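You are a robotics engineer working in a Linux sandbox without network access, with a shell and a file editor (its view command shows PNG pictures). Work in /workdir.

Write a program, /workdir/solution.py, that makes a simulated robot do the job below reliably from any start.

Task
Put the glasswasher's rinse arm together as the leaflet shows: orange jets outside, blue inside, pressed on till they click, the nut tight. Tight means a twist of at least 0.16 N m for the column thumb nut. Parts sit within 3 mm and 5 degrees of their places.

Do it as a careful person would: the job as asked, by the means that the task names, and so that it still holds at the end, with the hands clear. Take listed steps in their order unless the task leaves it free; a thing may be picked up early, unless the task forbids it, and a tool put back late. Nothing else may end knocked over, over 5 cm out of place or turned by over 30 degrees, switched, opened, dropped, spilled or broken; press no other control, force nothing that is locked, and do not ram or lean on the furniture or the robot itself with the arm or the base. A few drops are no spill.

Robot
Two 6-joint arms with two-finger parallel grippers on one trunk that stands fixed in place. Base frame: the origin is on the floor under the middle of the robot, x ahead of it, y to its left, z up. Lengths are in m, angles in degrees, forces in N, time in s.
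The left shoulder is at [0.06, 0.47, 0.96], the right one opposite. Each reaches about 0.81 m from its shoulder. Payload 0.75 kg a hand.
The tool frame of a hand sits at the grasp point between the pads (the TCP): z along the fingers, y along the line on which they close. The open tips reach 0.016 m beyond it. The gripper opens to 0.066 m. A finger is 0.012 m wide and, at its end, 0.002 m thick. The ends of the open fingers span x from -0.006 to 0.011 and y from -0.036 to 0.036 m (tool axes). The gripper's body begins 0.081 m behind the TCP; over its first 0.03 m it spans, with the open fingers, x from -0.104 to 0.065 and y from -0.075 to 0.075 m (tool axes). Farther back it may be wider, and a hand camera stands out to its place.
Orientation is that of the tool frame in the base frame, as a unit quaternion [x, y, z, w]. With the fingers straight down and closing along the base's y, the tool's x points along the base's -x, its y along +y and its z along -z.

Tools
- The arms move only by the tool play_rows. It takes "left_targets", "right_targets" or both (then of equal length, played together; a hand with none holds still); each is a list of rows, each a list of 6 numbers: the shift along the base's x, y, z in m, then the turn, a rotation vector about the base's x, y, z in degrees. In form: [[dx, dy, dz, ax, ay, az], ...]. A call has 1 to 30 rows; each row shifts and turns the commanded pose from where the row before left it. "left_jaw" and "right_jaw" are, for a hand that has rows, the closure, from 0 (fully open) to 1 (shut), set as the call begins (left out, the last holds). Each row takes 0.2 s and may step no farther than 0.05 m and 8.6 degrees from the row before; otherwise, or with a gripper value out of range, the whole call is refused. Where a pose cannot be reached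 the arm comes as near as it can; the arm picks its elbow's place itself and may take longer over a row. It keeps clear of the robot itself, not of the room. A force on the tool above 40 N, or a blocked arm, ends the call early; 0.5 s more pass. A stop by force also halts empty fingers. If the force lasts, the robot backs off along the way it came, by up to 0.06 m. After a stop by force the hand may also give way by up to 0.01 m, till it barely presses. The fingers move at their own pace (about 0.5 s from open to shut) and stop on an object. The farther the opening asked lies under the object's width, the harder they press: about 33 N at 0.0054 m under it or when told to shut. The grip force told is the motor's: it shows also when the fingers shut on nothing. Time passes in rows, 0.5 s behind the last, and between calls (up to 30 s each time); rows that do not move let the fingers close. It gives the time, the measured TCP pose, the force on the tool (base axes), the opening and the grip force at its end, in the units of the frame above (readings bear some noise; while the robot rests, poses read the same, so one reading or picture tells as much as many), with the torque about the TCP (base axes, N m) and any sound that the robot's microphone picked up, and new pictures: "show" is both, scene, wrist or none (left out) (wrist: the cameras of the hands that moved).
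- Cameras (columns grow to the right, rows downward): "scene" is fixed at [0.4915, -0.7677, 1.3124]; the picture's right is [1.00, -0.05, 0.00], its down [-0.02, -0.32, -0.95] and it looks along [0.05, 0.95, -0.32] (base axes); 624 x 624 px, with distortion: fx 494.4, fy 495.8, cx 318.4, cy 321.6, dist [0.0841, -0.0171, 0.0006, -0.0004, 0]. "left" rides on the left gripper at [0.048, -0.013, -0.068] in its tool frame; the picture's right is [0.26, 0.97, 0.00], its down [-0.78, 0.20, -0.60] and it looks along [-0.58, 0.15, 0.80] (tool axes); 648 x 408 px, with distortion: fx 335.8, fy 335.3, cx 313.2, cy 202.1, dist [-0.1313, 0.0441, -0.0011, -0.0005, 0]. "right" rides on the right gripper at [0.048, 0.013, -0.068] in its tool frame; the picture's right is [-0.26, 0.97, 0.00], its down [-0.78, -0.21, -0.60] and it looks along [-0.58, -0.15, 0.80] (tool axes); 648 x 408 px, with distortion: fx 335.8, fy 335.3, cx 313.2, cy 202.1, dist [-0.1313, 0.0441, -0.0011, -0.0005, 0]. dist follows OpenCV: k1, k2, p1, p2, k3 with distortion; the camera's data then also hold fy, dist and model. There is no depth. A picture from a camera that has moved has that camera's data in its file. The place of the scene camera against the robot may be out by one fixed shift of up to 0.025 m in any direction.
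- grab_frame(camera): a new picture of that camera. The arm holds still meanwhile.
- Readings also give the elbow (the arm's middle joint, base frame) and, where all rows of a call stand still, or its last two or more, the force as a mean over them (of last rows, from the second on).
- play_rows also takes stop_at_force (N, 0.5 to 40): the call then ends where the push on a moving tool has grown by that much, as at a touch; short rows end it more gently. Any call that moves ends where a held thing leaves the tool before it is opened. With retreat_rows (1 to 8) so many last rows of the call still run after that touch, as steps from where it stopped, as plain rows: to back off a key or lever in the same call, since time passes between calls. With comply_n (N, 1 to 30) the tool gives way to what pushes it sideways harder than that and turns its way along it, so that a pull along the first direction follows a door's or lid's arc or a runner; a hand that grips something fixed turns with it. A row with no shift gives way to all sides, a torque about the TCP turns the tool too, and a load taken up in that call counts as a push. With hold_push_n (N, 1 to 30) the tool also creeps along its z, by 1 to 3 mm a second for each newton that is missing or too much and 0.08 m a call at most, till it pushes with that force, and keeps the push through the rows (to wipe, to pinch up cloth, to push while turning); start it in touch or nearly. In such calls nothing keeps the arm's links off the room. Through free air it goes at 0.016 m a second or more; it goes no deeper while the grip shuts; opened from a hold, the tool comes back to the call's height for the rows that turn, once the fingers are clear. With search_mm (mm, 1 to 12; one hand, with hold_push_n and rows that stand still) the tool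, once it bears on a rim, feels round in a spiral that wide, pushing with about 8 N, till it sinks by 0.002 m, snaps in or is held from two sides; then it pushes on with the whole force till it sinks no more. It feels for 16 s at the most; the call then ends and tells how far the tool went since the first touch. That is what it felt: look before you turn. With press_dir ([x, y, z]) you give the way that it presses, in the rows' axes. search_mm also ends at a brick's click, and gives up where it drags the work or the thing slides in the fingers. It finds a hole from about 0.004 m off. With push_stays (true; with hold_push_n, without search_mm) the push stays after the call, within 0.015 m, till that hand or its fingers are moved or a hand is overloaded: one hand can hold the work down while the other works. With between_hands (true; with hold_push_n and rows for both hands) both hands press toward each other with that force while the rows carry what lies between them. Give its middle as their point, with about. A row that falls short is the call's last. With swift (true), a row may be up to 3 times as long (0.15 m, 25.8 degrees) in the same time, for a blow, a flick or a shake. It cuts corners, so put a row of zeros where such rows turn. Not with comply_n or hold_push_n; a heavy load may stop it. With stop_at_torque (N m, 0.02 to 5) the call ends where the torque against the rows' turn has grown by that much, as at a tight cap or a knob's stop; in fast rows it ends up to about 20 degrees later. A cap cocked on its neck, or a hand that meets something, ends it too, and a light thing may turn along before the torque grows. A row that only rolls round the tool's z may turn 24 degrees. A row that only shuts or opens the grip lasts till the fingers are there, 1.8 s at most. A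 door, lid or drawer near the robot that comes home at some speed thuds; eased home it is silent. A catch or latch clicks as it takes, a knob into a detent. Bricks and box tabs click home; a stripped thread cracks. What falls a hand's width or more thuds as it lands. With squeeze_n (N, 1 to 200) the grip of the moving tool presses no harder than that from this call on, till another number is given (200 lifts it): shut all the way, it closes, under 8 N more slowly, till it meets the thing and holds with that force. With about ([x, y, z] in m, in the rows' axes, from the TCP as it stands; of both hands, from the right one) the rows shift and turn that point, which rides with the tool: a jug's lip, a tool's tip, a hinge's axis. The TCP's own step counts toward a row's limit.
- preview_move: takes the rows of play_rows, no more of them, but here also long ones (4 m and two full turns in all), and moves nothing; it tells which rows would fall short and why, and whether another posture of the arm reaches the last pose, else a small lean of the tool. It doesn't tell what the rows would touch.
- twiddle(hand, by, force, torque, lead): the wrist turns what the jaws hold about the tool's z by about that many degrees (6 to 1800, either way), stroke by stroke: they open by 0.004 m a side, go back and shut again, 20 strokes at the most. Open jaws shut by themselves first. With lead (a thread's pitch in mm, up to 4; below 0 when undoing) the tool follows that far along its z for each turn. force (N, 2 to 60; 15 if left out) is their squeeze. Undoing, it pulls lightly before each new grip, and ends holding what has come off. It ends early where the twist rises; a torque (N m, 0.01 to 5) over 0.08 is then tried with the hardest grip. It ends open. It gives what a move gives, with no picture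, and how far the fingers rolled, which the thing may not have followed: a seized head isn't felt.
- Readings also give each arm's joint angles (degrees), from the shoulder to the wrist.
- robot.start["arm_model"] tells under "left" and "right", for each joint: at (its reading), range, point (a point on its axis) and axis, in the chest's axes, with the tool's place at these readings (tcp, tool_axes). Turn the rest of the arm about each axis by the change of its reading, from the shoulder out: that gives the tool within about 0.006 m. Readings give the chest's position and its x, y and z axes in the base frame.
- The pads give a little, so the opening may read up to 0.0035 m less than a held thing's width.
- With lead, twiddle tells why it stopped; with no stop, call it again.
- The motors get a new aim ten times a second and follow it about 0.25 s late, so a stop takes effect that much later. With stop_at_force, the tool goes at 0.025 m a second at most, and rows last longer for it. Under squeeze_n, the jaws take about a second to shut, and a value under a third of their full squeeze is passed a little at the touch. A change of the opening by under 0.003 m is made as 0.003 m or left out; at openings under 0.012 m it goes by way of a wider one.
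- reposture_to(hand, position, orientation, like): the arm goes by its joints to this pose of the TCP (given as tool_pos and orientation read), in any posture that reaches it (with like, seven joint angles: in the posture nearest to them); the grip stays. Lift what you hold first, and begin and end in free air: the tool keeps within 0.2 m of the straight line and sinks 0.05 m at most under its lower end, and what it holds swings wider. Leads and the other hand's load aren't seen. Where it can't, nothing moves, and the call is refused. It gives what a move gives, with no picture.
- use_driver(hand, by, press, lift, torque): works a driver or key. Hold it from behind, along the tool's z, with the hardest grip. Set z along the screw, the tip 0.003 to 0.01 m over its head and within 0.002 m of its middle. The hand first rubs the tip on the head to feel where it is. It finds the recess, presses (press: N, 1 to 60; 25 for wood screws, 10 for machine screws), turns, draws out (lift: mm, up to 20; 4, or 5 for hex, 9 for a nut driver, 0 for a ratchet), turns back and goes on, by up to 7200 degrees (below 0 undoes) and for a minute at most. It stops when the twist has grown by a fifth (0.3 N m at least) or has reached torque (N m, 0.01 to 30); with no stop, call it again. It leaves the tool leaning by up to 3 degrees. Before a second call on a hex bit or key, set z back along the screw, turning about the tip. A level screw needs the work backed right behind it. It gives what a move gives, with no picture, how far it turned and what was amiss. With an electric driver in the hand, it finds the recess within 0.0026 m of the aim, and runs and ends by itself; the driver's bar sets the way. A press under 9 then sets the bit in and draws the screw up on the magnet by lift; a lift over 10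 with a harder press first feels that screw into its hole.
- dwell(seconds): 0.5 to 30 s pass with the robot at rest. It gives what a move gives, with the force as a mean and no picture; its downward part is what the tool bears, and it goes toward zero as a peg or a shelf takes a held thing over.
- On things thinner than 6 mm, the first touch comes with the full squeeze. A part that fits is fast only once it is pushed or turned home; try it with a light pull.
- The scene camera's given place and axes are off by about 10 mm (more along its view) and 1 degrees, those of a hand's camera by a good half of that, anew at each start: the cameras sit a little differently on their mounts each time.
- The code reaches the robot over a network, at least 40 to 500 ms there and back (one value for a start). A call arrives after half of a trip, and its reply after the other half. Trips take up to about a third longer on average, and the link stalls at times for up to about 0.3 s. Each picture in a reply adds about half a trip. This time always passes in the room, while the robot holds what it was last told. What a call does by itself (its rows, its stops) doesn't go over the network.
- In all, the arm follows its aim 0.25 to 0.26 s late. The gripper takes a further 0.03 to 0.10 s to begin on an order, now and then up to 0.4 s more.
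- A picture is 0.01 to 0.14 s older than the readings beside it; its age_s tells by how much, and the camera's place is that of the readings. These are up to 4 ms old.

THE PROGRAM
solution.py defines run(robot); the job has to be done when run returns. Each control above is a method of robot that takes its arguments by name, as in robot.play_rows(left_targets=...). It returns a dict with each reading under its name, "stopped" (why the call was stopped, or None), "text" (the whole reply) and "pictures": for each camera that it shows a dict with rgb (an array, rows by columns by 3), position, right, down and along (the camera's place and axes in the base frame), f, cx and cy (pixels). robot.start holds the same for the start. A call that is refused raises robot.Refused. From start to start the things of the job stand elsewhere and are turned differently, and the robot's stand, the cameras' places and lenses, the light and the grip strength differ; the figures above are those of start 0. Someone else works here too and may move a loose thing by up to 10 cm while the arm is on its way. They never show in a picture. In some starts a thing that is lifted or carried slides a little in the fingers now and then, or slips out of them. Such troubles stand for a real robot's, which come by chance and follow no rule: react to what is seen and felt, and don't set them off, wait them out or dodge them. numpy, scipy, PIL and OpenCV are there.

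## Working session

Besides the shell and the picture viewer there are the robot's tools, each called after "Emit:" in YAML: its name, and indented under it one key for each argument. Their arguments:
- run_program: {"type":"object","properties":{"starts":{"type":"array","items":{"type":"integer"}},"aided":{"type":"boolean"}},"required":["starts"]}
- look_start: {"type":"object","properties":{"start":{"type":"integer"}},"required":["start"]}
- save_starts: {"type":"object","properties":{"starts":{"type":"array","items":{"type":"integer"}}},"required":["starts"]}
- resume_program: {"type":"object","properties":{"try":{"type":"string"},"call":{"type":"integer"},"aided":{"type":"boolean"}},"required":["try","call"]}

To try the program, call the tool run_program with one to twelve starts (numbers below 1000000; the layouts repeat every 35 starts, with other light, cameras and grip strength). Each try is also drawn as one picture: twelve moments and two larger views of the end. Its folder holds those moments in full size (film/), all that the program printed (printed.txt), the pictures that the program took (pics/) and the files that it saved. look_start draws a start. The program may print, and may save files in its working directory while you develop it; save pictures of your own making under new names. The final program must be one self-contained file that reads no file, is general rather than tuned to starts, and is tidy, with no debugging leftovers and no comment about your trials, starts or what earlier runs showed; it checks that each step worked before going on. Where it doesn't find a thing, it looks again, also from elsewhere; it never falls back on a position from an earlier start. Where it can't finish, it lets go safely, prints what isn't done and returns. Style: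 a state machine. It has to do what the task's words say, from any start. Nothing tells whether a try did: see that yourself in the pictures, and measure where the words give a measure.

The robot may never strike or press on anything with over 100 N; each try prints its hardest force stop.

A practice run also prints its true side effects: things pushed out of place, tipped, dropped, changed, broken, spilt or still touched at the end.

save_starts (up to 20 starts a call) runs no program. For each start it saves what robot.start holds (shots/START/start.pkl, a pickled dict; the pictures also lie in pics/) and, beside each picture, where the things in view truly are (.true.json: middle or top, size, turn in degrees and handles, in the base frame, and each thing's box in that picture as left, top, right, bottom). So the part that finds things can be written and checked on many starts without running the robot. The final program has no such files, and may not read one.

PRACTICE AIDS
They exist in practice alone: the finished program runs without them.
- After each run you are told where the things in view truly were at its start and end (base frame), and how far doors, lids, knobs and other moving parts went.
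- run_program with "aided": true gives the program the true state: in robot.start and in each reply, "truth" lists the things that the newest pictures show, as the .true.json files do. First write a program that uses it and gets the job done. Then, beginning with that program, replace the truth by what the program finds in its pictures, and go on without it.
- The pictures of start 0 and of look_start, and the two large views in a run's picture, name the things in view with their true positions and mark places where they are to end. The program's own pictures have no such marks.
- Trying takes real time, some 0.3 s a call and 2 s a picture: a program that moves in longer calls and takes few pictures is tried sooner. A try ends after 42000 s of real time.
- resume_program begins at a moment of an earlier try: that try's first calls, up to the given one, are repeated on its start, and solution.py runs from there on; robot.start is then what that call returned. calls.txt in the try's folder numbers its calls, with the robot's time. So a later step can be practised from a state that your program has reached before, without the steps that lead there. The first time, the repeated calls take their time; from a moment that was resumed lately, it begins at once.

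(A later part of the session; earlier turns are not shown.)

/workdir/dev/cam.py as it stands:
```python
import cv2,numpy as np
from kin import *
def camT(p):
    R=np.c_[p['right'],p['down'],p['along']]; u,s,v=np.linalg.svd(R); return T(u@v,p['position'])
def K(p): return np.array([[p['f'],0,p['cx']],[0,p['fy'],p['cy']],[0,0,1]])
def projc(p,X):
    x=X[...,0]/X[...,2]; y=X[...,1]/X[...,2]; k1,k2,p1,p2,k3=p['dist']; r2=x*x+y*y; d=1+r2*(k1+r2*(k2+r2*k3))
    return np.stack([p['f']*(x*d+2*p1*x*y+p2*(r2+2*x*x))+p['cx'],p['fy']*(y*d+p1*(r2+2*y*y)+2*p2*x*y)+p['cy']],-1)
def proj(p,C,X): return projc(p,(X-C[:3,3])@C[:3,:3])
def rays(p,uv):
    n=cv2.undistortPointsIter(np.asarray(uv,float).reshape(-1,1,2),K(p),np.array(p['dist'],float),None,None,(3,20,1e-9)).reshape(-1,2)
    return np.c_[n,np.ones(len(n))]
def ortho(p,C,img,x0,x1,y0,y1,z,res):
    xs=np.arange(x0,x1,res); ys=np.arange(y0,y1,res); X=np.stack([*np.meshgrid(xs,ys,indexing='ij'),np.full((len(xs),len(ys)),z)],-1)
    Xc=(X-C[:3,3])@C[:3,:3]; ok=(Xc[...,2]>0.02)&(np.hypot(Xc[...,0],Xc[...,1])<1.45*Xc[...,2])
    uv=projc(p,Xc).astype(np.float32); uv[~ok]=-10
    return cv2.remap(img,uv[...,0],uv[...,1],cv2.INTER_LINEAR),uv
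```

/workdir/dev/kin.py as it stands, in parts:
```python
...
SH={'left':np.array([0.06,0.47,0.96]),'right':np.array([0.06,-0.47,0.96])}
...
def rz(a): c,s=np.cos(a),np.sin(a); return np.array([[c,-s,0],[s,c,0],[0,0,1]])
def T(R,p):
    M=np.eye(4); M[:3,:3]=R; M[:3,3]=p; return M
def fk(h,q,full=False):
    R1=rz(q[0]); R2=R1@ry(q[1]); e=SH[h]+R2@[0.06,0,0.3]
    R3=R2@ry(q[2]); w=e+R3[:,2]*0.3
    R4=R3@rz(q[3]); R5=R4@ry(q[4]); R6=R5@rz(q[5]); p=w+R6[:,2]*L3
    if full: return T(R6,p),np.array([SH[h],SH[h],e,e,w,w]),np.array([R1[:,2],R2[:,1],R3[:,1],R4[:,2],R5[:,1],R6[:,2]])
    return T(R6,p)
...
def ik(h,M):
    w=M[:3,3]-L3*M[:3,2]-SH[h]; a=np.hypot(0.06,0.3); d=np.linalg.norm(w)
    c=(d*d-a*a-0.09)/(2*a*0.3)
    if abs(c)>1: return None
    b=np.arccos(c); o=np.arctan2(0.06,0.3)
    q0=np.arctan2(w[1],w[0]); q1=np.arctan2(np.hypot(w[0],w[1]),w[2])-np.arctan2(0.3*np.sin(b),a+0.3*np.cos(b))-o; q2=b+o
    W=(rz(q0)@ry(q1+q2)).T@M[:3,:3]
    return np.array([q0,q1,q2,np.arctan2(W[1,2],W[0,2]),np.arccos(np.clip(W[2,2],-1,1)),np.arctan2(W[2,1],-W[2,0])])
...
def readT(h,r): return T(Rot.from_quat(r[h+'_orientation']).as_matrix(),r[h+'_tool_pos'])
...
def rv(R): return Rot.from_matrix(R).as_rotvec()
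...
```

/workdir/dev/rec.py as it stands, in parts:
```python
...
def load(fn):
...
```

View /workdir/dev/m.png

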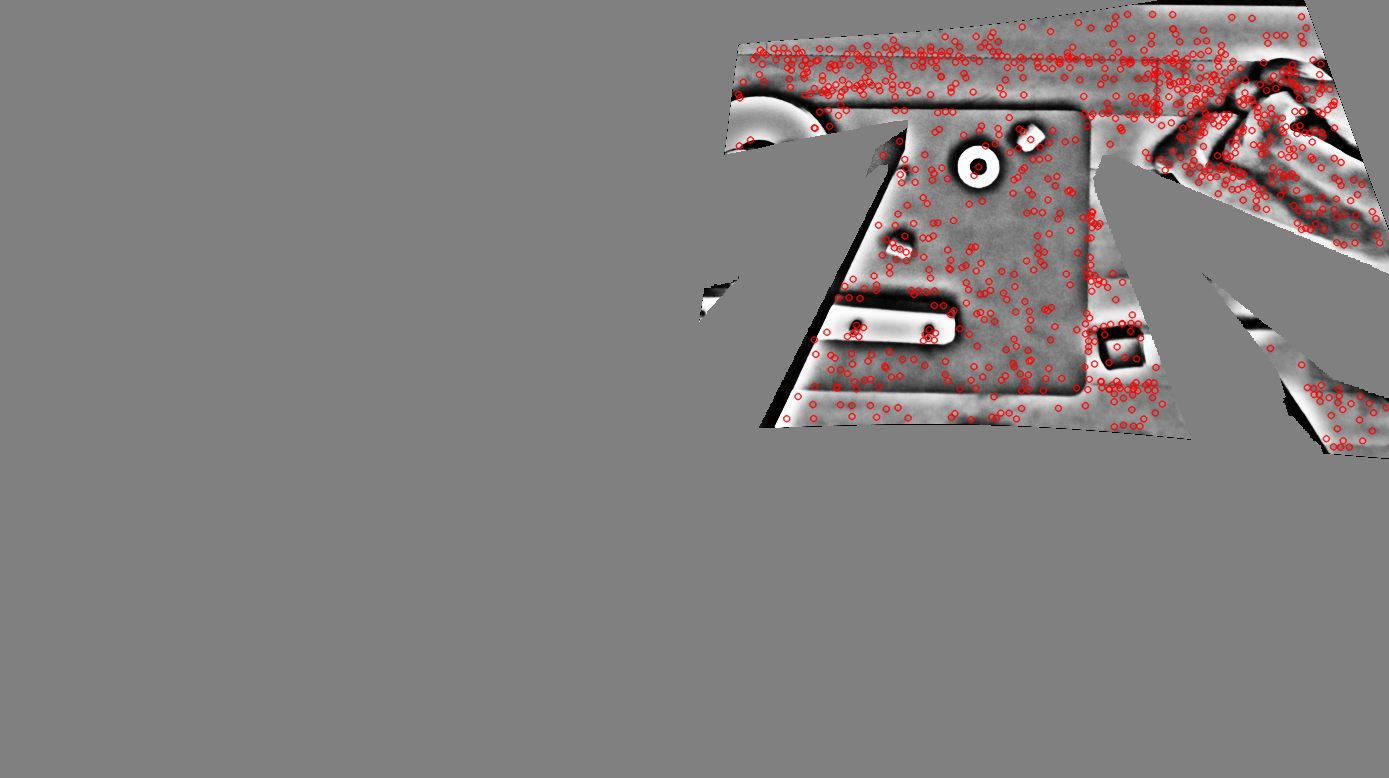

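```bash
cd /workdir; cat > dev/ba1.py <<'E'
import sys,pickle,time; sys.path.insert(0,'/workdir/dev')
from cam import *
from scipy import sparse
np.set_printoptions(precision=2,suppress=True,linewidth=170)
s=int(sys.argv[1]); F,tr,truth=pickle.load(open(f'dev/tracks{s}.pkl','rb'))
bd=[t for t in truth if 'board' in t['name']][0]['centre']
fi=np.array([a for t in tr for a,_ in t]); pi=np.array([k for k,t in enumerate(tr) for _ in t])
for f in F: f['n']=rays(f['p'],f['uv'])[:,:2]
ob=np.array([F[a]['n'][u] for t in tr for a,u in t]); X=np.array([np.mean([F[a]['X'][u] for a,u in t],0) for t in tr])
C=np.array([f['C'] for f in F]); C0=C.copy(); nf=len(F); npt=len(X); X0=X.copy()
zp=np.full(npt,0.906); zw=np.full(npt,1/0.03)
for it in range(30):
    R=C[fi,:3,:3]; Xc=np.einsum('nji,nj->ni',R,X[pi]-C[fi,:3,3]); z=Xc[:,2]
    r=(Xc[:,:2]/z[:,None]-ob)*336; e=np.linalg.norm(r,axis=1); sc=max(0.7,8*0.7**it)
    w=np.sqrt(1/(1+(e/sc)**2))/0.5
    Jp=np.zeros((len(z),2,3)); Jp[:,0,0]=Jp[:,1,1]=336/z; Jp[:,:,2]=-336*Xc[:,:2]/z[:,None]**2
    JX=Jp@R.transpose(0,2,1)*w[:,None,None]; d=X[pi]-C[fi,:3,3]
    Jc=np.concatenate([-JX,np.cross(JX,d[:,None,:])],2); r=r*w[:,None]
    U=np.zeros((nf,6,6)); np.add.at(U,fi,Jc.transpose(0,2,1)@Jc); gc=np.zeros((nf,6)); np.add.at(gc,fi,np.einsum('nij,ni->nj',Jc,r))
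    V=np.zeros((npt,3,3)); np.add.at(V,pi,JX.transpose(0,2,1)@JX); gp=np.zeros((npt,3)); np.add.at(gp,pi,np.einsum('nij,ni->nj',JX,r))
    if it>=10:
        u,v=np.abs(X[:,0]-bd[0]),np.abs(X[:,1]-bd[1]); on=(u<0.11)&(v<0.275); off=(u>0.15)|(v>0.31)
        zp=np.where(on,0.912,0.9); sg=max(0.0005,0.005*0.7**(it-10)); zw=(on|off)/sg/np.sqrt(1+((X[:,2]-zp)/sg/2)**2)+5
    V[:,2,2]+=zw**2; gp[:,2]+=zw**2*(X[:,2]-zp)
    pw=np.array([1/0.02]*3+[1/0.07]*3)**2
    dd=np.array([np.r_[a[:3,3]-b[:3,3],rv(a[:3,:3]@b[:3,:3].T)] for a,b in zip(C,C0)]); U+=np.diag(pw); gc+=pw*dd
    W=Jc.transpose(0,2,1)@JX
    Wm=sparse.coo_matrix((W.ravel(),((fi[:,None,None]*6+np.arange(6)[:,None]+0*np.arange(3)).ravel(),(pi[:,None,None]*3+0*np.arange(6)[:,None]+np.arange(3)).ravel())),(nf*6,npt*3)).tocsr()
    Vi=sparse.block_diag(list(np.linalg.inv(V+np.eye(3)*100))).tocsr(); S=sparse.block_diag(list(U)).toarray()-(Wm@Vi@Wm.T).toarray()
    dc=-np.linalg.solve(S,gc.ravel()-Wm@(Vi@gp.ravel())); dp=-Vi@(gp.ravel()+Wm.T@dc); dc=dc.reshape(-1,6)
    X+=dp.reshape(-1,3); C[:,:3,3]+=dc[:,:3]; C[:,:3,:3]=Rot.from_rotvec(dc[:,3:]).as_matrix()@C[:,:3,:3]
print('med err',np.median(e),'on',on.sum(),np.percentile(X[on,2],[25,50,75])*1000,'off',off.sum(),np.percentile(X[off,2],[25,50,75])*1000)
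sd=np.array([np.sqrt(np.diag(np.linalg.inv(u))) for u in U])
for h in SH:
    m=np.array([f['h']==h for f in F]); print(h,'mean',dd[m].mean(0)*np.r_[[1000]*3,[57.3]*3],'std',dd[m].std(0)*np.r_[[1000]*3,[57.3]*3],'sd',np.median(sd[m],0)*np.r_[[1000]*3,[57.3]*3])
pickle.dump((F,C,U),open(f'dev/poses{s}.pkl','wb'))
E
cat > dev/ba2.py <<'E'
import sys,pickle,time; sys.path.insert(0,'/workdir/dev')
from cam import *; from rec import load
from scipy.optimize import least_squares
np.set_printoptions(precision=2,suppress=True,linewidth=170)
def mount(h):
    s=1 if h=='left' else -1
    R=np.array([[.2565*s,.9665,0],[-.776,.2058*s,-.5965],[-.5765,.153*s,.8026]]).T; u,_,v=np.linalg.svd(R)
    return T(u@v,[0.0475,-0.013*s,-0.0675])
def grav(h,q):
    M,P,A=fk(h,q,True); g=np.array([0,0,-9.81]); w=P[4]; e=P[2]
    ms=[(0.8,(P[1]+e)/2,1),(0.7,(e+w)/2,2),(0.8,w+0.08*M[:3,2]-0.01*M[:3,0],5)]
    return np.array([sum(m*np.cross(c-P[j],g)@A[j] for m,c,k in ms if j<=k) for j in range(6)])
for s in [0,5,17]:
  F,C,U=pickle.load(open(f'dev/poses{s}.pkl','rb'))
  for h in SH:
    I=[k for k,f in enumerate(F) if f['h']==h]; Q=np.array([ik(h,F[k]['tool']) for k in I]); G=np.array([grav(h,q) for q in Q]); Sg=np.sign(np.diff(Q,axis=0,prepend=Q[:1]))
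    def res(x,mode,raw=False):
        out=[];ra=[]
        B=T(rz(x[18]),x[19:22]*[1,1,1]); Mo=mount(h)@T(Rot.from_rotvec(x[9:12]).as_matrix(),x[6:9])
        for n,k in enumerate(I):
            dq=x[:6].copy()
            if mode>=1: dq+=x[12:18]*G[n]
            if mode>=2: dq+=x[22:28]*Sg[n]
            if mode>=3: dq+=x[28:34]*np.tanh(G[n]/0.05)*[0,0,0,1,1,1]+x[34:40]*(Q[n]-Q.mean(0))
            M=B@fk(h,Q[n]+dq)@Mo; d=np.r_[M[:3,3]-C[k][:3,3],rv(M[:3,:3]@C[k][:3,:3].T)]; ra.append(d)
            cov=np.linalg.inv(U[k])+np.diag([0.0003**2]*3+[0.001**2]*3); out.append(np.linalg.solve(np.linalg.cholesky(cov),d))
        if raw: return np.array(ra)
        return np.r_[np.ravel(out),x/np.r_[[0.05]*6,[0.005]*3,[0.02]*3,[0.03]*6,0.003,[0.005]*2,0.002,[0.02]*18]]
    for mode in range(4):
        r=least_squares(res,np.zeros(40),args=(mode,),loss='soft_l1',f_scale=2,x_scale=0.01); x=r.x; d=res(x,mode,True)
        print(s,h,mode,'cost %.0f'%r.cost,'mad',np.median(np.abs(d),0)*1.48*np.r_[[1000]*3,[57.3]*3])
        if mode>=2: print('     off',x[:6]*57.3,'mount',x[6:9]*1000,x[9:12]*57.3,'base',x[19:22]*1000,'\n     flex',x[12:18]*57.3,'dir',x[22:28]*57.3,*(['play',x[31:34]*57.3,'gain%',x[34:]*100] if mode==3 else []))
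E
for s in 0 5 17; do python3 dev/ba1.py $s; done; python3 dev/ba2.py
```

```text
med err 0.41233769613269367 on 520 [911.86 912.01 912.25] off 2848 [899.93 900.02 900.13]
left mean [ -3.47 -24.78 -27.33   0.03  -0.72  -0.28] std [6.89 8.75 3.84 0.34 0.29 0.14] sd [0.12 0.12 0.11 0.02 0.02 0.01]
right mean [  2.47  24.96 -31.07  -2.26   0.2   -0.12] std [ 7.05 11.21  5.01  0.18  0.6   0.53] sd [0.12 0.11 0.11 0.02 0.02 0.01]
med err 0.5113694770354239 on 683 [911.79 911.99 914.26] off 1517 [899.95 900.04 900.37]
left mean [ -0.7  -28.81 -36.77  -0.87   2.09   0.73] std [ 9.65 14.77  4.06  0.43  0.24  0.42] sd [0.14 0.15 0.14 0.03 0.03 0.02]
right mean [ -0.4   28.39 -32.78   0.09   2.25  -0.86] std [7.94 8.71 3.44 0.32 0.34 0.26] sd [0.15 0.16 0.16 0.03 0.03 0.02]
med err 0.559552189434286 on 540 [911.83 912.03 912.22] off 1555 [899.95 900.03 900.18]
left mean [ -0.38 -23.97 -26.48  -0.97  -0.71  -0.69] std [7.08 7.81 3.74 0.21 0.29 0.3 ] sd [0.12 0.14 0.13 0.02 0.03 0.01]
right mean [-0.39 23.61 -9.16  0.91  4.06  1.2 ] std [4.6  3.39 3.02 1.01 0.66 0.68] sd [0.28 0.26 0.19 0.04 0.05 0.02]
0 left 0 cost 2350 mad [8.07 4.77 5.08 0.09 0.09 0.11]
0 left 1 cost 2194 mad [6.99 4.49 4.7  0.12 0.23 0.09]
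0 left 2 cost 2168 mad [6.77 4.37 4.87 0.16 0.19 0.11]
     off [-0.09 -5.55 11.72  0.47  0.56  0.11] mount [0.49 9.29 0.66] [-0.6  -0.29 -0.22] base [ 11.95 -35.76 -45.09] 
     flex [ 0.    0.12 -2.22 -0.23  2.51 11.15] dir [-0.09 -0.04 -0.08 -0.02 -0.03 -0.04]
0 left 3 cost 1141 mad [1.1  1.18 1.18 0.12 0.13 0.68]
     off [-0.47 -1.42  1.7   0.7   1.25 -0.09] mount [ 1.33 11.93 -6.86] [-0.07 -0.05 -0.13] base [  3.32 -29.57 -50.39] 
     flex [  0.    -0.24   0.05  -7.58 -10.56   0.19] dir [ 0.03 -0.01  0.01  0.    0.03  0.11] play [-0.01  0.01  0.66] gain% [ -6.71  -7.58 -11.32  -8.02 -11.89  -0.73]
0 right 0 cost 2414 mad [6.15 5.53 2.93 0.08 0.08 0.07]
0 right 1 cost 2317 mad [6.33 5.35 2.88 0.08 0.11 0.07]
0 right 2 cost 2167 mad [5.22 4.82 2.9  0.08 0.18 0.12]
     off [ 0.07 -3.24  7.84 -1.98  2.02 -0.3 ] mount [-6.81 10.84  5.98] [0.07 0.3  0.48] base [  7.65  43.22 -39.41] 
     flex [ 0.    0.03 -1.49 -0.38  1.32  6.06] dir [-0.1  -0.53 -0.63 -0.03 -0.1   0.02]
0 right 3 cost 1227 mad [1.45 1.8  0.84 0.11 0.11 0.89]
     off [ 0.26  1.52  0.83 -2.17  2.33 -0.13] mount [-5.85 12.65  0.42] [0.52 0.16 0.36] base [  2.03  37.11 -45.13] 
     flex [-0.   -0.59  0.15 -7.85 -8.75  0.28] dir [ 0.03 -0.05 -0.09 -0.04 -0.04  0.04] play [ 0.02 -0.05  0.65] gain% [ -6.56  -4.84 -11.1   -7.63 -10.71  -0.63]
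5 left 0 cost 3555 mad [8.69 7.57 5.25 0.19 0.12 0.22]
5 left 1 cost 3299 mad [10.84  7.28  6.15  0.25  0.32  0.17]
5 left 2 cost 3181 mad [9.77 7.52 4.63 0.22 0.47 0.26]
     off [ 1.11 -5.49 11.36 -1.6   2.48  0.09] mount [ 2.25 11.84  2.18] [-0.02 -0.1  -0.17] base [ 14.85 -47.66 -52.6 ] 
     flex [-0.    0.18 -2.25 -0.39  1.97  7.56] dir [-0.13 -0.12 -0.24 -0.12 -0.09 -0.07]
5 left 3 cost 1725 mad [1.93 2.84 2.34 0.16 0.32 1.02]
     off [ 1.16 -3.51  7.25 -1.69  2.67  0.26] mount [ 5.28 14.22 -0.42] [ 0.74  0.05 -0.15] base [  6.02 -46.33 -56.39] 
     flex [  0.    -0.06  -1.23  -9.69 -12.39   0.2 ] dir [-0.02  0.05  0.01 -0.12 -0.05  0.07] play [-0.05 -0.06  1.24] gain% [ -6.15 -12.05 -14.13 -10.06 -15.84  -0.61]
5 right 0 cost 2882 mad [7.79 6.33 2.91 0.13 0.11 0.14]
5 right 1 cost 2752 mad [7.55 6.92 2.23 0.12 0.2  0.13]
5 right 2 cost 2450 mad [5.87 4.59 2.28 0.14 0.2  0.19]
     off [ 0.43 -1.33 10.74  1.27  1.98  1.35] mount [-2.63  6.05  2.09] [ 0.4  -0.34  0.15] base [  8.14  30.22 -44.92] 
     flex [-0.   -0.09 -2.89 -1.11  2.98 14.51] dir [-0.04 -0.46 -0.65 -0.04 -0.1  -0.06]
5 right 3 cost 1061 mad [1.81 2.05 0.99 0.14 0.1  0.62]
     off [ 0.27  5.18 -3.46  0.95  1.6   1.12] mount [-1.56  8.19 -2.4 ] [ 1.17 -0.35  0.05] base [  4.72  29.07 -42.84] 
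     flex [ -0.    -1.27   1.61 -10.3  -10.49   0.05] dir [ 0.01  0.04 -0.   -0.01 -0.01 -0.01] play [ 0.09 -0.12  0.93] gain% [ -7.72  -0.95 -13.18 -10.47 -12.03  -0.78]
17 left 0 cost 2501 mad [6.26 6.83 3.68 0.08 0.08 0.09]
17 left 1 cost 2417 mad [8.65 6.48 3.57 0.16 0.16 0.07]
17 left 2 cost 2325 mad [5.11 5.97 3.48 0.18 0.19 0.1 ]
     off [-1.41 -3.65  7.07 -0.64 -1.47 -0.94] mount [-4.74  8.64 -3.21] [-0.1   0.12  0.14] base [ 14.56 -16.44 -37.63] 
     flex [-0.    0.08 -1.07  0.35  1.27  3.12] dir [-0.08 -0.22 -0.27  0.03 -0.   -0.05]
17 left 3 cost 1000 mad [0.62 1.45 1.32 0.1  0.13 0.58]
     off [-1.46 -1.39  1.38 -0.36 -0.2  -0.8 ] mount [ -2.93  11.29 -10.35] [0.49 0.26 0.19] base [ 10.02 -15.04 -47.57] 
     flex [-0.   -0.13  0.05 -5.15 -9.59  0.03] dir [ 0.   -0.01 -0.01  0.03  0.02  0.03] play [-0.27 -0.08  1.47] gain% [ -6.11  -8.47 -10.67  -7.41 -10.73  -1.  ]
17 right 0 cost 719 mad [3.05 1.67 1.97 0.16 0.14 0.1 ]
17 right 1 cost 671 mad [2.96 1.48 1.53 0.15 0.18 0.09]
17 right 2 cost 632 mad [2.91 1.65 1.15 0.16 0.2  0.09]
     off [-1.53 -2.06  2.36  2.89  2.82 -1.81] mount [4.13 0.07 0.47] [ 0.7   0.41 -0.26] base [  8.18  32.14 -15.74] 
     flex [ 0.    0.1  -0.31  0.28  0.35  1.  ] dir [-0.03 -0.08 -0.12 -0.   -0.01 -0.03]
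17 right 3 cost 383 mad [1.84 1.45 0.85 0.14 0.21 0.16]
     off [-1.43 -2.19  3.49  2.86  2.78 -1.73] mount [ 3.83  1.59 -1.6 ] [ 0.92  0.36 -0.27] base [  7.93  31.46 -18.22] 
     flex [ 0.    0.1  -0.58 -2.17 -3.29  0.01] dir [-0.01  0.01 -0.01 -0.01  0.03  0.01] play [-0.01 -0.06  0.24] gain% [-1.01 -4.08 -4.44 -2.49 -5.12 -0.16]
```

```bash
cd /workdir; python3 - <<'E'
s=open('dev/ba1.py').read()
s=s.replace("""    if it>=10:
        u,v=np.abs(X[:,0]-bd[0]),np.abs(X[:,1]-bd[1]); on=(u<0.11)&(v<0.275); off=(u>0.15)|(v>0.31)
        zp=np.where(on,0.912,0.9); sg=max(0.0005,0.005*0.7**(it-10)); zw=(on|off)/sg/np.sqrt(1+((X[:,2]-zp)/sg/2)**2)+5
""","""    if it==0: zw=np.full(npt,5.)
    if it==14:
        u,v=np.abs(X[:,0]-bd[0]),np.abs(X[:,1]-bd[1]); on=(u<0.11)&(v<0.275); off=(u>0.15)|(v>0.31)
        m=off.copy(); A=np.c_[X[:,:2],np.ones(npt)]
        for th in [0.02,0.01,0.005,0.003,0.002,0.002]:
            c=np.linalg.lstsq(A[m],X[m,2],rcond=None)[0] if th<0.02 else np.r_[0,0,np.median(X[off,2])]; hh=X[:,2]-A@c; m=off&(np.abs(hh)<th)
        print('plane',c,np.percentile(hh[on],[25,50,75])*1000,np.percentile(hh[off],[25,50,75])*1000)
        zp=np.where(on,0.912,0.9); zw=((on|off)&(np.abs(hh+0.9-zp)<0.002))*1e5+5
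""")
open('dev/ba1.py','w').write(s)
s=open('dev/ba2.py').read()
s=s.replace("d=np.r_[M[:3,3]-C[k][:3,3],","d=np.r_[M[:3,3]-C[k][:3,3]-x[40]*(C[k][:3,3]-[0.45,0,0.9]),").replace("np.zeros(40)","np.zeros(41)").replace("[0.02]*18]","[0.02]*19]").replace("[0.005]*2","[0.01]*2").replace("'base',","'scale%',(x[40]*100).round(2),'base',").replace("x[34:]*100","x[34:40]*100")
open('dev/ba2.py','w').write(s)
E
for s in 0 5 17; do python3 dev/ba1.py $s; done; python3 dev/ba2.py
```

```text
plane [-0.01  0.    0.91] [11.59 15.73 24.95] [-0.55  0.24  2.04]
med err 0.3999919807119415 on 421 [912.   915.82 925.12] off 3242 [900.  900.  901.9]
left mean [-1.26  1.71 -1.98  0.05 -0.76 -0.29] std [0.71 1.49 0.58 0.35 0.3  0.13] sd [0.13 0.13 0.12 0.02 0.02 0.01]
right mean [ 0.89 -1.59 -5.09 -2.24  0.18 -0.14] std [4.07 5.75 2.67 0.19 0.6  0.53] sd [0.13 0.12 0.12 0.02 0.02 0.01]
plane [0.02 0.   0.89] [12.61 18.95 26.45] [-0.54  0.83 10.43]
med err 0.46047524612614127 on 469 [912.   919.18 926.49] off 1937 [900.   900.   910.54]
left mean [ 0.05  4.83 -4.47 -0.82  2.03  0.74] std [3.49 5.03 1.53 0.45 0.22 0.42] sd [0.16 0.17 0.16 0.03 0.03 0.02]
right mean [-0.04 -4.84 -2.98  0.15  2.13 -0.87] std [0.82 1.35 0.89 0.32 0.3  0.27] sd [0.16 0.17 0.18 0.03 0.03 0.02]
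plane [0.02 0.01 0.89] [ 6.53 11.22 19.41] [-5.92  0.62  7.61]
med err 0.4836090616778555 on 417 [906.96 912.   919.54] off 1802 [894.81 900.   906.57]
left mean [ 3.28 -4.88 -3.56  0.55 -0.44 -0.15] std [2.39 1.56 1.99 0.2  0.3  0.3 ] sd [0.13 0.15 0.14 0.02 0.03 0.01]
right mean [-3.28  4.88  7.61 -0.35  2.46  1.63] std [2.73 3.25 3.   0.99 0.68 0.69] sd [0.27 0.26 0.21 0.04 0.05 0.02]
0 left 0 cost 61 mad [0.22 0.3  0.28 0.07 0.04 0.05]
0 left 1 cost 60 mad [0.21 0.29 0.27 0.08 0.05 0.04]
0 left 2 cost 59 mad [0.2  0.23 0.28 0.08 0.05 0.04]
     off [-0.46 -0.21  0.32  0.49 -0.1  -0.06] mount [1.42 0.71 1.53] [-0.61 -0.21 -0.25] scale% 0.54 base [-1.52  2.73  0.45] 
     flex [-0.    0.01 -0.03  0.05 -0.02  0.48] dir [0.01 0.   0.01 0.01 0.01 0.01]
0 left 3 cost 55 mad [0.2  0.2  0.21 0.08 0.04 0.04]
     off [-0.46 -0.11  0.36  0.5  -0.13 -0.06] mount [1.45 0.46 1.63] [-0.6  -0.21 -0.25] scale% 0.78 base [-2.09  3.64  1.52] 
     flex [-0.    0.02 -0.09 -0.24  0.43 -0.  ] dir [0.   0.   0.01 0.01 0.01 0.01] play [ 0.   -0.    0.05] gain% [ 0.05  0.3   0.5  -0.29  0.5   0.  ]
0 right 0 cost 65 mad [0.24 0.16 0.38 0.07 0.05 0.05]
0 right 1 cost 63 mad [0.23 0.15 0.37 0.06 0.04 0.05]
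0 right 2 cost 60 mad [0.24 0.16 0.38 0.06 0.04 0.05]
     off [ 0.31  0.27 -0.02 -1.98  1.71 -0.15] mount [-5.9   3.81  7.2 ] [0.04 0.29 0.48] scale% 0.48 base [-3.44  4.34 -0.48] 
     flex [-0.   -0.   -0.06 -0.21 -0.12  0.6 ] dir [-0.01 -0.01 -0.01 -0.01 -0.02  0.01]
0 right 3 cost 56 mad [0.21 0.18 0.35 0.06 0.04 0.04]
     off [ 0.3   0.04  0.04 -2.    1.75 -0.15] mount [-5.9   3.72  7.19] [0.07 0.28 0.47] scale% 0.5 base [-3.02  4.63 -0.89] 
     flex [-0.    0.02 -0.06 -0.67 -0.56  0.02] dir [-0.01 -0.01 -0.   -0.01 -0.02  0.  ] play [-0.    0.04  0.07] gain% [ 0.24 -0.25 -0.16 -0.47 -0.23  0.02]
5 left 0 cost 104 mad [0.24 0.35 0.3  0.11 0.07 0.08]
5 left 1 cost 97 mad [0.24 0.32 0.3  0.09 0.07 0.07]
5 left 2 cost 87 mad [0.32 0.34 0.3  0.08 0.06 0.06]
     off [ 1.16 -0.22  0.32 -1.51  1.58  0.38] mount [5.31 3.24 8.97] [ 0.05 -0.05 -0.22] scale% 0.36 base [-3.83 -5.02 -0.  ] 
     flex [-0.   -0.01 -0.03  0.1   0.02 -1.53] dir [-0.01 -0.02 -0.03 -0.04 -0.02 -0.03]
5 left 3 cost 83 mad [0.25 0.28 0.28 0.08 0.06 0.06]
     off [ 1.16 -0.61  0.81 -1.51  1.54  0.37] mount [5.33 3.09 9.05] [ 0.03 -0.06 -0.23] scale% 0.57 base [-4.19 -4.25  1.03] 
     flex [-0.    0.08 -0.19  0.51  0.37 -0.01] dir [-0.01 -0.02 -0.03 -0.04 -0.02 -0.03] play [-0.02 -0.01 -0.15] gain% [ 0.11 -0.54  0.35  0.34  0.26 -0.02]
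5 right 0 cost 98 mad [0.32 0.27 0.35 0.08 0.07 0.07]
5 right 1 cost 97 mad [0.26 0.27 0.33 0.06 0.07 0.06]
5 right 2 cost 94 mad [0.27 0.25 0.32 0.06 0.08 0.06]
     off [ 0.43 -0.25  0.26  1.25  1.18  1.35] mount [-0.7  -2.07  2.5 ] [ 0.38 -0.24  0.12] scale% 0.56 base [ 5.88 -8.84 -0.21] 
     flex [-0.    0.01 -0.02  0.14  0.07  0.22] dir [ 0.01 -0.02 -0.02  0.   -0.01 -0.01]
5 right 3 cost 89 mad [0.31 0.25 0.3  0.07 0.07 0.06]
     off [ 0.43  0.41 -0.67  1.25  1.29  1.36] mount [-0.68 -2.32  2.8 ] [ 0.37 -0.24  0.13] scale% 0.73 base [ 5.89 -9.18  0.09] 
     flex [-0.   -0.11  0.23  0.49  0.38 -0.03] dir [ 0.   -0.01 -0.02  0.    0.   -0.02] play [-0.03 -0.05  0.03] gain% [0.3  1.29 0.16 0.18 0.27 0.01]
17 left 0 cost 506 mad [0.43 0.59 2.04 0.07 0.25 0.17]
17 left 1 cost 484 mad [0.42 0.45 1.71 0.07 0.24 0.17]
17 left 2 cost 463 mad [0.53 0.4  1.65 0.06 0.23 0.14]
     off [-1.07  0.35 -0.43  0.43 -1.52 -0.87] mount [-3.54  0.02 -2.6 ] [0.   0.33 0.26] scale% 0.87 base [4.69 8.3  4.14] 
     flex [-0.    0.07  0.27  0.   -0.28  3.96] dir [-0.03 -0.05  0.02  0.01 -0.03 -0.05]
17 left 3 cost 441 mad [0.52 0.4  1.35 0.06 0.18 0.12]
     off [-1.06  0.11 -0.28  0.35 -1.62 -0.85] mount [-3.65 -0.56 -2.02] [-0.13  0.29  0.24] scale% 1.67 base [ 2.88 11.37  8.23] 
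     flex [ 0.    0.19  0.16  1.3   0.8  -0.03] dir [-0.03 -0.05 -0.   -0.01 -0.02 -0.12] play [ 0.12 -0.02  0.19] gain% [ 0.16 -0.1   1.24  2.33  1.1   0.24]
17 right 0 cost 752 mad [0.74 0.94 1.55 0.22 0.28 0.27]
17 right 1 cost 687 mad [0.74 0.73 1.59 0.16 0.25 0.28]
17 right 2 cost 665 mad [0.59 0.69 1.67 0.14 0.21 0.24]
     off [-0.62  0.68  3.3   1.21  2.5  -1.72] mount [ 4.1  -1.82 -0.39] [ 0.74  0.26 -0.35] scale% -3.75 base [ 5.91 17.11 -7.59] 
     flex [-0.   -0.17 -1.08 -0.48  0.61  0.07] dir [ 0.07  0.03  0.01  0.04 -0.05  0.01]
17 right 3 cost 613 mad [0.71 0.65 1.48 0.17 0.23 0.22]
     off [-0.61  6.48 -3.51  1.22  2.53 -1.7 ] mount [ 3.96 -2.83  1.14] [ 0.69  0.24 -0.36] scale% -3.29 base [ 5.56 15.95 -4.96] 
     flex [-0.   -1.26  0.91 -0.05  2.25  0.08] dir [ 0.05  0.03  0.04  0.04 -0.09 -0.  ] play [ 0.01 -0.06  0.03] gain% [ 0.74 10.31 -0.01  0.31  2.84  0.07]
```

```bash
cd /workdir
python3 -c "
import cv2,numpy as np
p='runs/005_start17/pics/'
ims=[cv2.imread(p+f'{n}_left.png') for n in ['082','083','084','086']]
ims=[cv2.LUT(i,(255*(np.arange(256)/255)**0.55).astype(np.uint8)) for i in ims]
cv2.imwrite('dev/m.png',cv2.resize(np.vstack([np.hstack(ims[:2]),np.hstack(ims[2:])]),None,fx=1.3,fy=1.3,interpolation=cv2.INTER_CUBIC))
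"
```

```text
(no output)
```

View /workdir/dev/m.png

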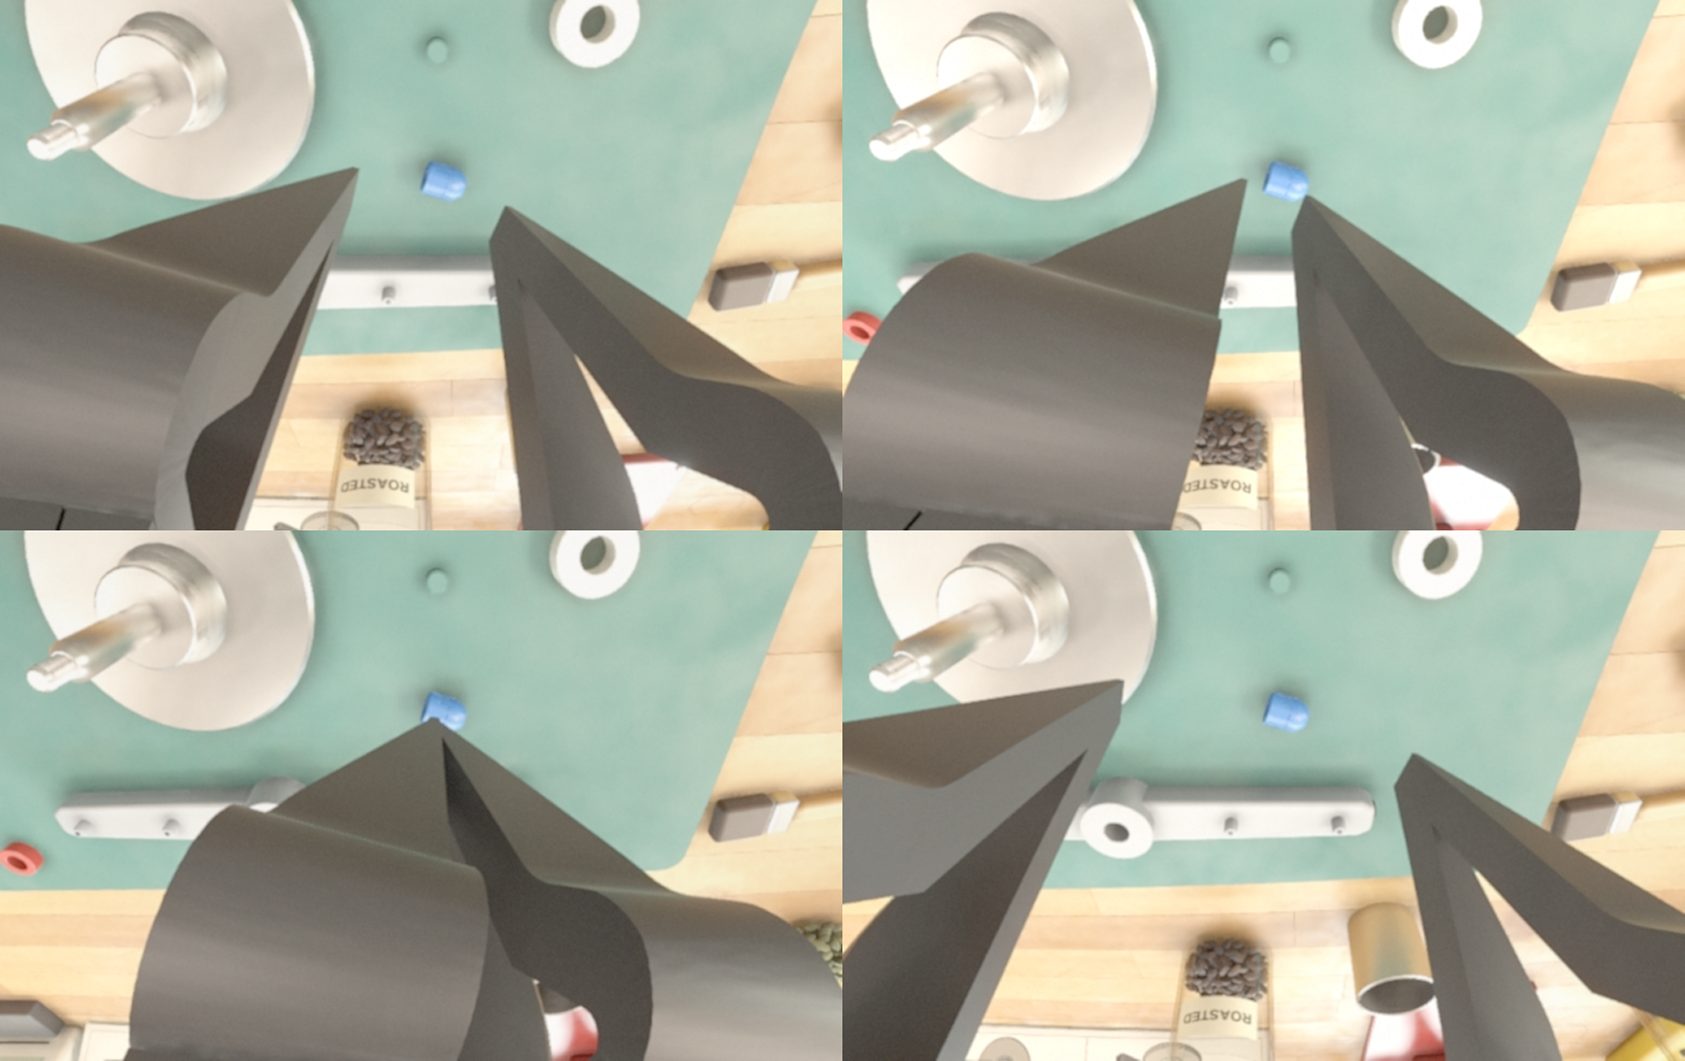

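```bash
cd /workdir; cat > dev/an4.py <<'E'
import sys; sys.path.insert(0,'/workdir/dev')
from kin import *; from rec import load
np.set_printoptions(precision=2,suppress=True,linewidth=170)
for s in [0,17]:
  L=load(f'runs/005_start{s}/log.pkl')
  for h in SH:
    cmd=readT(h,L[0][2]); E=[];W=[];Q=[];QJ=[]
    for name,kw,r,dt in L[1:]:
        for row in kw[h+'_targets']:
            cmd=T(Rot.from_rotvec(np.radians(row[3:])).as_matrix()@cmd[:3,:3],cmd[:3,3]+row[:3])
        q=ik(h,readT(h,r)); qc=ik(h,cmd)
        E.append(np.degrees(qc-q)); W.append(np.r_[r[h+'_force'],r[h+'_moment']]); Q.append(q)
    E,W,Q=map(np.array,(E,W,Q))
    tw=[];tm=[]
    for q,w in zip(Q,W):
        M,P,A=fk(h,q,True); tw.append(np.cross(A,P[4]-P)@w[:3]); tm.append(A@w[3:])
    tw,tm=np.array(tw),np.array(tm)
    print(s,h)
    for sl in [slice(0,31),slice(31,65)]:
      for j in range(6):
        t=(tw+tm)[sl,j] ; k=np.polyfit(t,E[sl,j],1)
        print('  j',j,'deg/Nm',k,'res deg %.2f of %.2f'%((E[sl,j]-np.polyval(k,t)).std(),E[sl,j].std()),'tau range',np.percentile(t,[5,95]))
    if s==0 and h=='left':
        for i in range(0,16): print(np.degrees(Q[i]),E[i],(tw+tm)[i])
E
python3 dev/an4.py
```

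```text
0 left
  j 0 deg/Nm [-0.18 -0.36] res deg 0.22 of 0.22 tau range [-0.49  0.26]
  j 1 deg/Nm [-0.27 -0.53] res deg 0.67 of 0.89 tau range [-2.01  3.29]
  j 2 deg/Nm [-0.36  0.43] res deg 1.02 of 1.11 tau range [-1.33  1.63]
  j 3 deg/Nm [-2.1   0.57] res deg 0.39 of 0.43 tau range [-0.11  0.12]
  j 4 deg/Nm [-0.43 -0.68] res deg 0.81 of 0.83 tau range [-0.38  0.39]
  j 5 deg/Nm [-3.09 -0.26] res deg 0.38 of 0.40 tau range [-0.05  0.05]
  j 0 deg/Nm [-0.35 -0.32] res deg 0.11 of 0.13 tau range [-0.3   0.33]
  j 1 deg/Nm [-0.29 -0.11] res deg 0.11 of 0.48 tau range [-1.49  3.16]
  j 2 deg/Nm [-0.31 -0.1 ] res deg 0.12 of 0.39 tau range [-1.31  1.67]
  j 3 deg/Nm [-0.4   0.41] res deg 0.04 of 0.04 tau range [-0.04  0.1 ]
  j 4 deg/Nm [-0.58 -0.35] res deg 0.11 of 0.21 tau range [-0.37  0.37]
  j 5 deg/Nm [-3.34 -0.3 ] res deg 0.14 of 0.16 tau range [-0.03  0.04]
[-25.31  26.19  50.15   3.49 114.02  46.2 ] [-0.54 -0.05 -0.55  1.01 -0.44  0.16] [-0.05 -1.22  0.44 -0.02  0.05 -0.01]
[ -0.75  14.07  67.29 -17.58  99.95 -40.77] [ 0.02 -1.13  0.4  -0.18 -0.2   0.2 ] [ 0.03  3.19 -1.16  0.1   0.32 -0.02]
[-21.63  -0.02  87.93  -3.21  74.04  18.57] [-0.71 -1.33  0.87  1.27 -1.32 -0.82] [ 0.15  2.7  -1.29 -0.1   0.3  -0.04]
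[-33.03   2.27  88.44   1.04  89.22  53.55] [-0.59 -0.21  0.7   1.   -1.44 -0.17] [ 0.23 -0.89  0.7  -0.11 -0.35  0.  ]
[-35.09   4.    88.37 -11.    73.21  10.49] [-0.46  0.37 -0.41  0.68 -0.54 -0.72] [ 0.27 -1.11 -0.14  0.08  0.35  0.09]
[-19.72  17.77  65.03   7.47  90.42 -30.17] [-0.13  0.27 -0.61  0.59  0.03 -0.56] [ 0.15 -1.81  1.42 -0.1  -0.21  0.06]
[-31.72  20.29  55.67   2.21 115.85 -67.28] [-0.09  0.44 -0.48 -0.51  0.28 -0.65] [ 0.08 -2.08  0.99  0.09 -0.34 -0.04]
[-22.4   13.75  63.18 -11.83 105.11  61.78] [-0.46 -2.07  1.6   0.77 -1.79 -0.02] [-0.28  2.9  -0.92  0.11  0.13 -0.02]
[-26.52  18.63  63.97 -15.93  88.09  21.27] [-0.66 -0.13  0.53  0.7  -0.96 -0.49] [ 0.25 -1.25 -0.97  0.1   0.36  0.03]
[-11.58   4.98  71.27 -15.85 101.37 -26.17] [-0.28 -1.05  0.56  0.31 -0.01 -0.21] [-0.45  3.09 -0.9  -0.08 -0.3   0.05]
[-33.15  16.1   53.35 -25.48 117.39 -46.84] [-0.26  0.25 -0.44  0.11  0.27  0.21] [ 0.02 -1.09  1.51  0.13 -0.28 -0.07]
[-31.89  -1.24  83.24  -3.04 108.22 -22.79] [-0.15 -0.98  1.15  0.47 -0.79  0.16] [-0.04  2.36 -1.1  -0.08  0.36 -0.  ]
[-30.97  14.73  69.42  -2.87  93.7   52.54] [-0.34 -0.64  0.68  0.94 -1.99 -0.32] [-0.48 -1.73  1.41 -0.12  0.31 -0.02]
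[-30.68  14.58  75.14 -31.75  97.02 -82.52] [-0.09 -1.05  0.44 -0.53 -0.03  0.26] [ 0.17  2.71 -0.86  0.07 -0.38  0.02]
[-24.    12.46  57.93   9.38 112.07  20.47] [-0.3  -2.17  1.14  0.93 -1.11  0.03] [-0.08  2.97  1.74 -0.11 -0.37  0.04]
[-29.83  24.07  59.95  15.46  79.2  -34.35] [-0.09 -0.04  0.09  0.57 -0.13 -0.7 ] [-0.15 -1.81 -1.04 -0.04  0.4  -0.  ]
0 right
  j 0 deg/Nm [-0.26  0.26] res deg 0.35 of 0.36 tau range [-0.47  0.42]
  j 1 deg/Nm [-0.21 -0.15] res deg 0.40 of 0.60 tau range [-1.94  3.28]
  j 2 deg/Nm [-0.35  0.08] res deg 0.76 of 0.84 tau range [-1.24  1.39]
  j 3 deg/Nm [-0.9  -0.48] res deg 0.64 of 0.65 tau range [-0.15  0.14]
  j 4 deg/Nm [-0.7  -0.58] res deg 0.81 of 0.84 tau range [-0.37  0.38]
  j 5 deg/Nm [-2.82  0.13] res deg 0.41 of 0.42 tau range [-0.07  0.05]
  j 0 deg/Nm [-0.19  0.37] res deg 0.13 of 0.14 tau range [-0.31  0.45]
  j 1 deg/Nm [-0.32  0.07] res deg 0.14 of 0.44 tau range [-1.16  3.03]
  j 2 deg/Nm [-0.35 -0.08] res deg 0.16 of 0.41 tau range [-1.19  1.62]
  j 3 deg/Nm [-0.99 -0.79] res deg 0.07 of 0.08 tau range [-0.01  0.12]
  j 4 deg/Nm [-0.51 -0.48] res deg 0.14 of 0.21 tau range [-0.38  0.37]
  j 5 deg/Nm [-3.03  0.3 ] res deg 0.13 of 0.16 tau range [-0.04  0.04]
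17 left
  j 0 deg/Nm [-0.06 -0.27] res deg 0.25 of 0.25 tau range [-0.28  0.28]
  j 1 deg/Nm [-0.3  -0.43] res deg 0.43 of 0.73 tau range [-1.84  2.89]
  j 2 deg/Nm [-0.28  0.34] res deg 0.60 of 0.67 tau range [-1.31  1.37]
  j 3 deg/Nm [-1.18  0.52] res deg 0.44 of 0.45 tau range [-0.11  0.14]
  j 4 deg/Nm [-0.88 -0.59] res deg 0.56 of 0.61 tau range [-0.34  0.33]
  j 5 deg/Nm [-2.41 -0.2 ] res deg 0.37 of 0.38 tau range [-0.04  0.05]
  j 0 deg/Nm [-0.28 -0.29] res deg 0.11 of 0.13 tau range [-0.3   0.45]
  j 1 deg/Nm [-0.37 -0.07] res deg 0.11 of 0.56 tau range [-1.39  3.04]
  j 2 deg/Nm [-0.39 -0.16] res deg 0.19 of 0.48 tau range [-1.17  1.65]
  j 3 deg/Nm [-0.04  0.55] res deg 0.03 of 0.03 tau range [-0.04  0.02]
  j 4 deg/Nm [-0.73 -0.11] res deg 0.11 of 0.23 tau range [-0.32  0.32]
  j 5 deg/Nm [-2.   -0.38] res deg 0.11 of 0.13 tau range [-0.04  0.06]
17 right
  j 0 deg/Nm [-0.06  0.54] res deg 0.32 of 0.32 tau range [-0.37  0.38]
  j 1 deg/Nm [-0.35 -0.18] res deg 0.73 of 0.92 tau range [-1.42  2.55]
  j 2 deg/Nm [-0.13  0.63] res deg 1.02 of 1.03 tau range [-1.24  1.53]
  j 3 deg/Nm [ 0.01 -0.8 ] res deg 0.58 of 0.58 tau range [-0.15  0.14]
  j 4 deg/Nm [-1.22 -0.96] res deg 1.06 of 1.10 tau range [-0.28  0.25]
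  j 5 deg/Nm [-4.21  0.29] res deg 0.42 of 0.46 tau range [-0.06  0.07]
  j 0 deg/Nm [-0.1   0.57] res deg 0.11 of 0.11 tau range [-0.33  0.32]
  j 1 deg/Nm [-0.28  0.16] res deg 0.10 of 0.41 tau range [-1.4   2.71]
  j 2 deg/Nm [-0.3  -0.11] res deg 0.12 of 0.35 tau range [-1.21  1.61]
  j 3 deg/Nm [-0.49 -0.96] res deg 0.07 of 0.07 tau range [-0.14 -0.04]
  j 4 deg/Nm [-0.51 -0.37] res deg 0.10 of 0.15 tau range [-0.26  0.26]
  j 5 deg/Nm [-2.7   0.29] res deg 0.10 of 0.11 tau range [-0.03  0.03]
```

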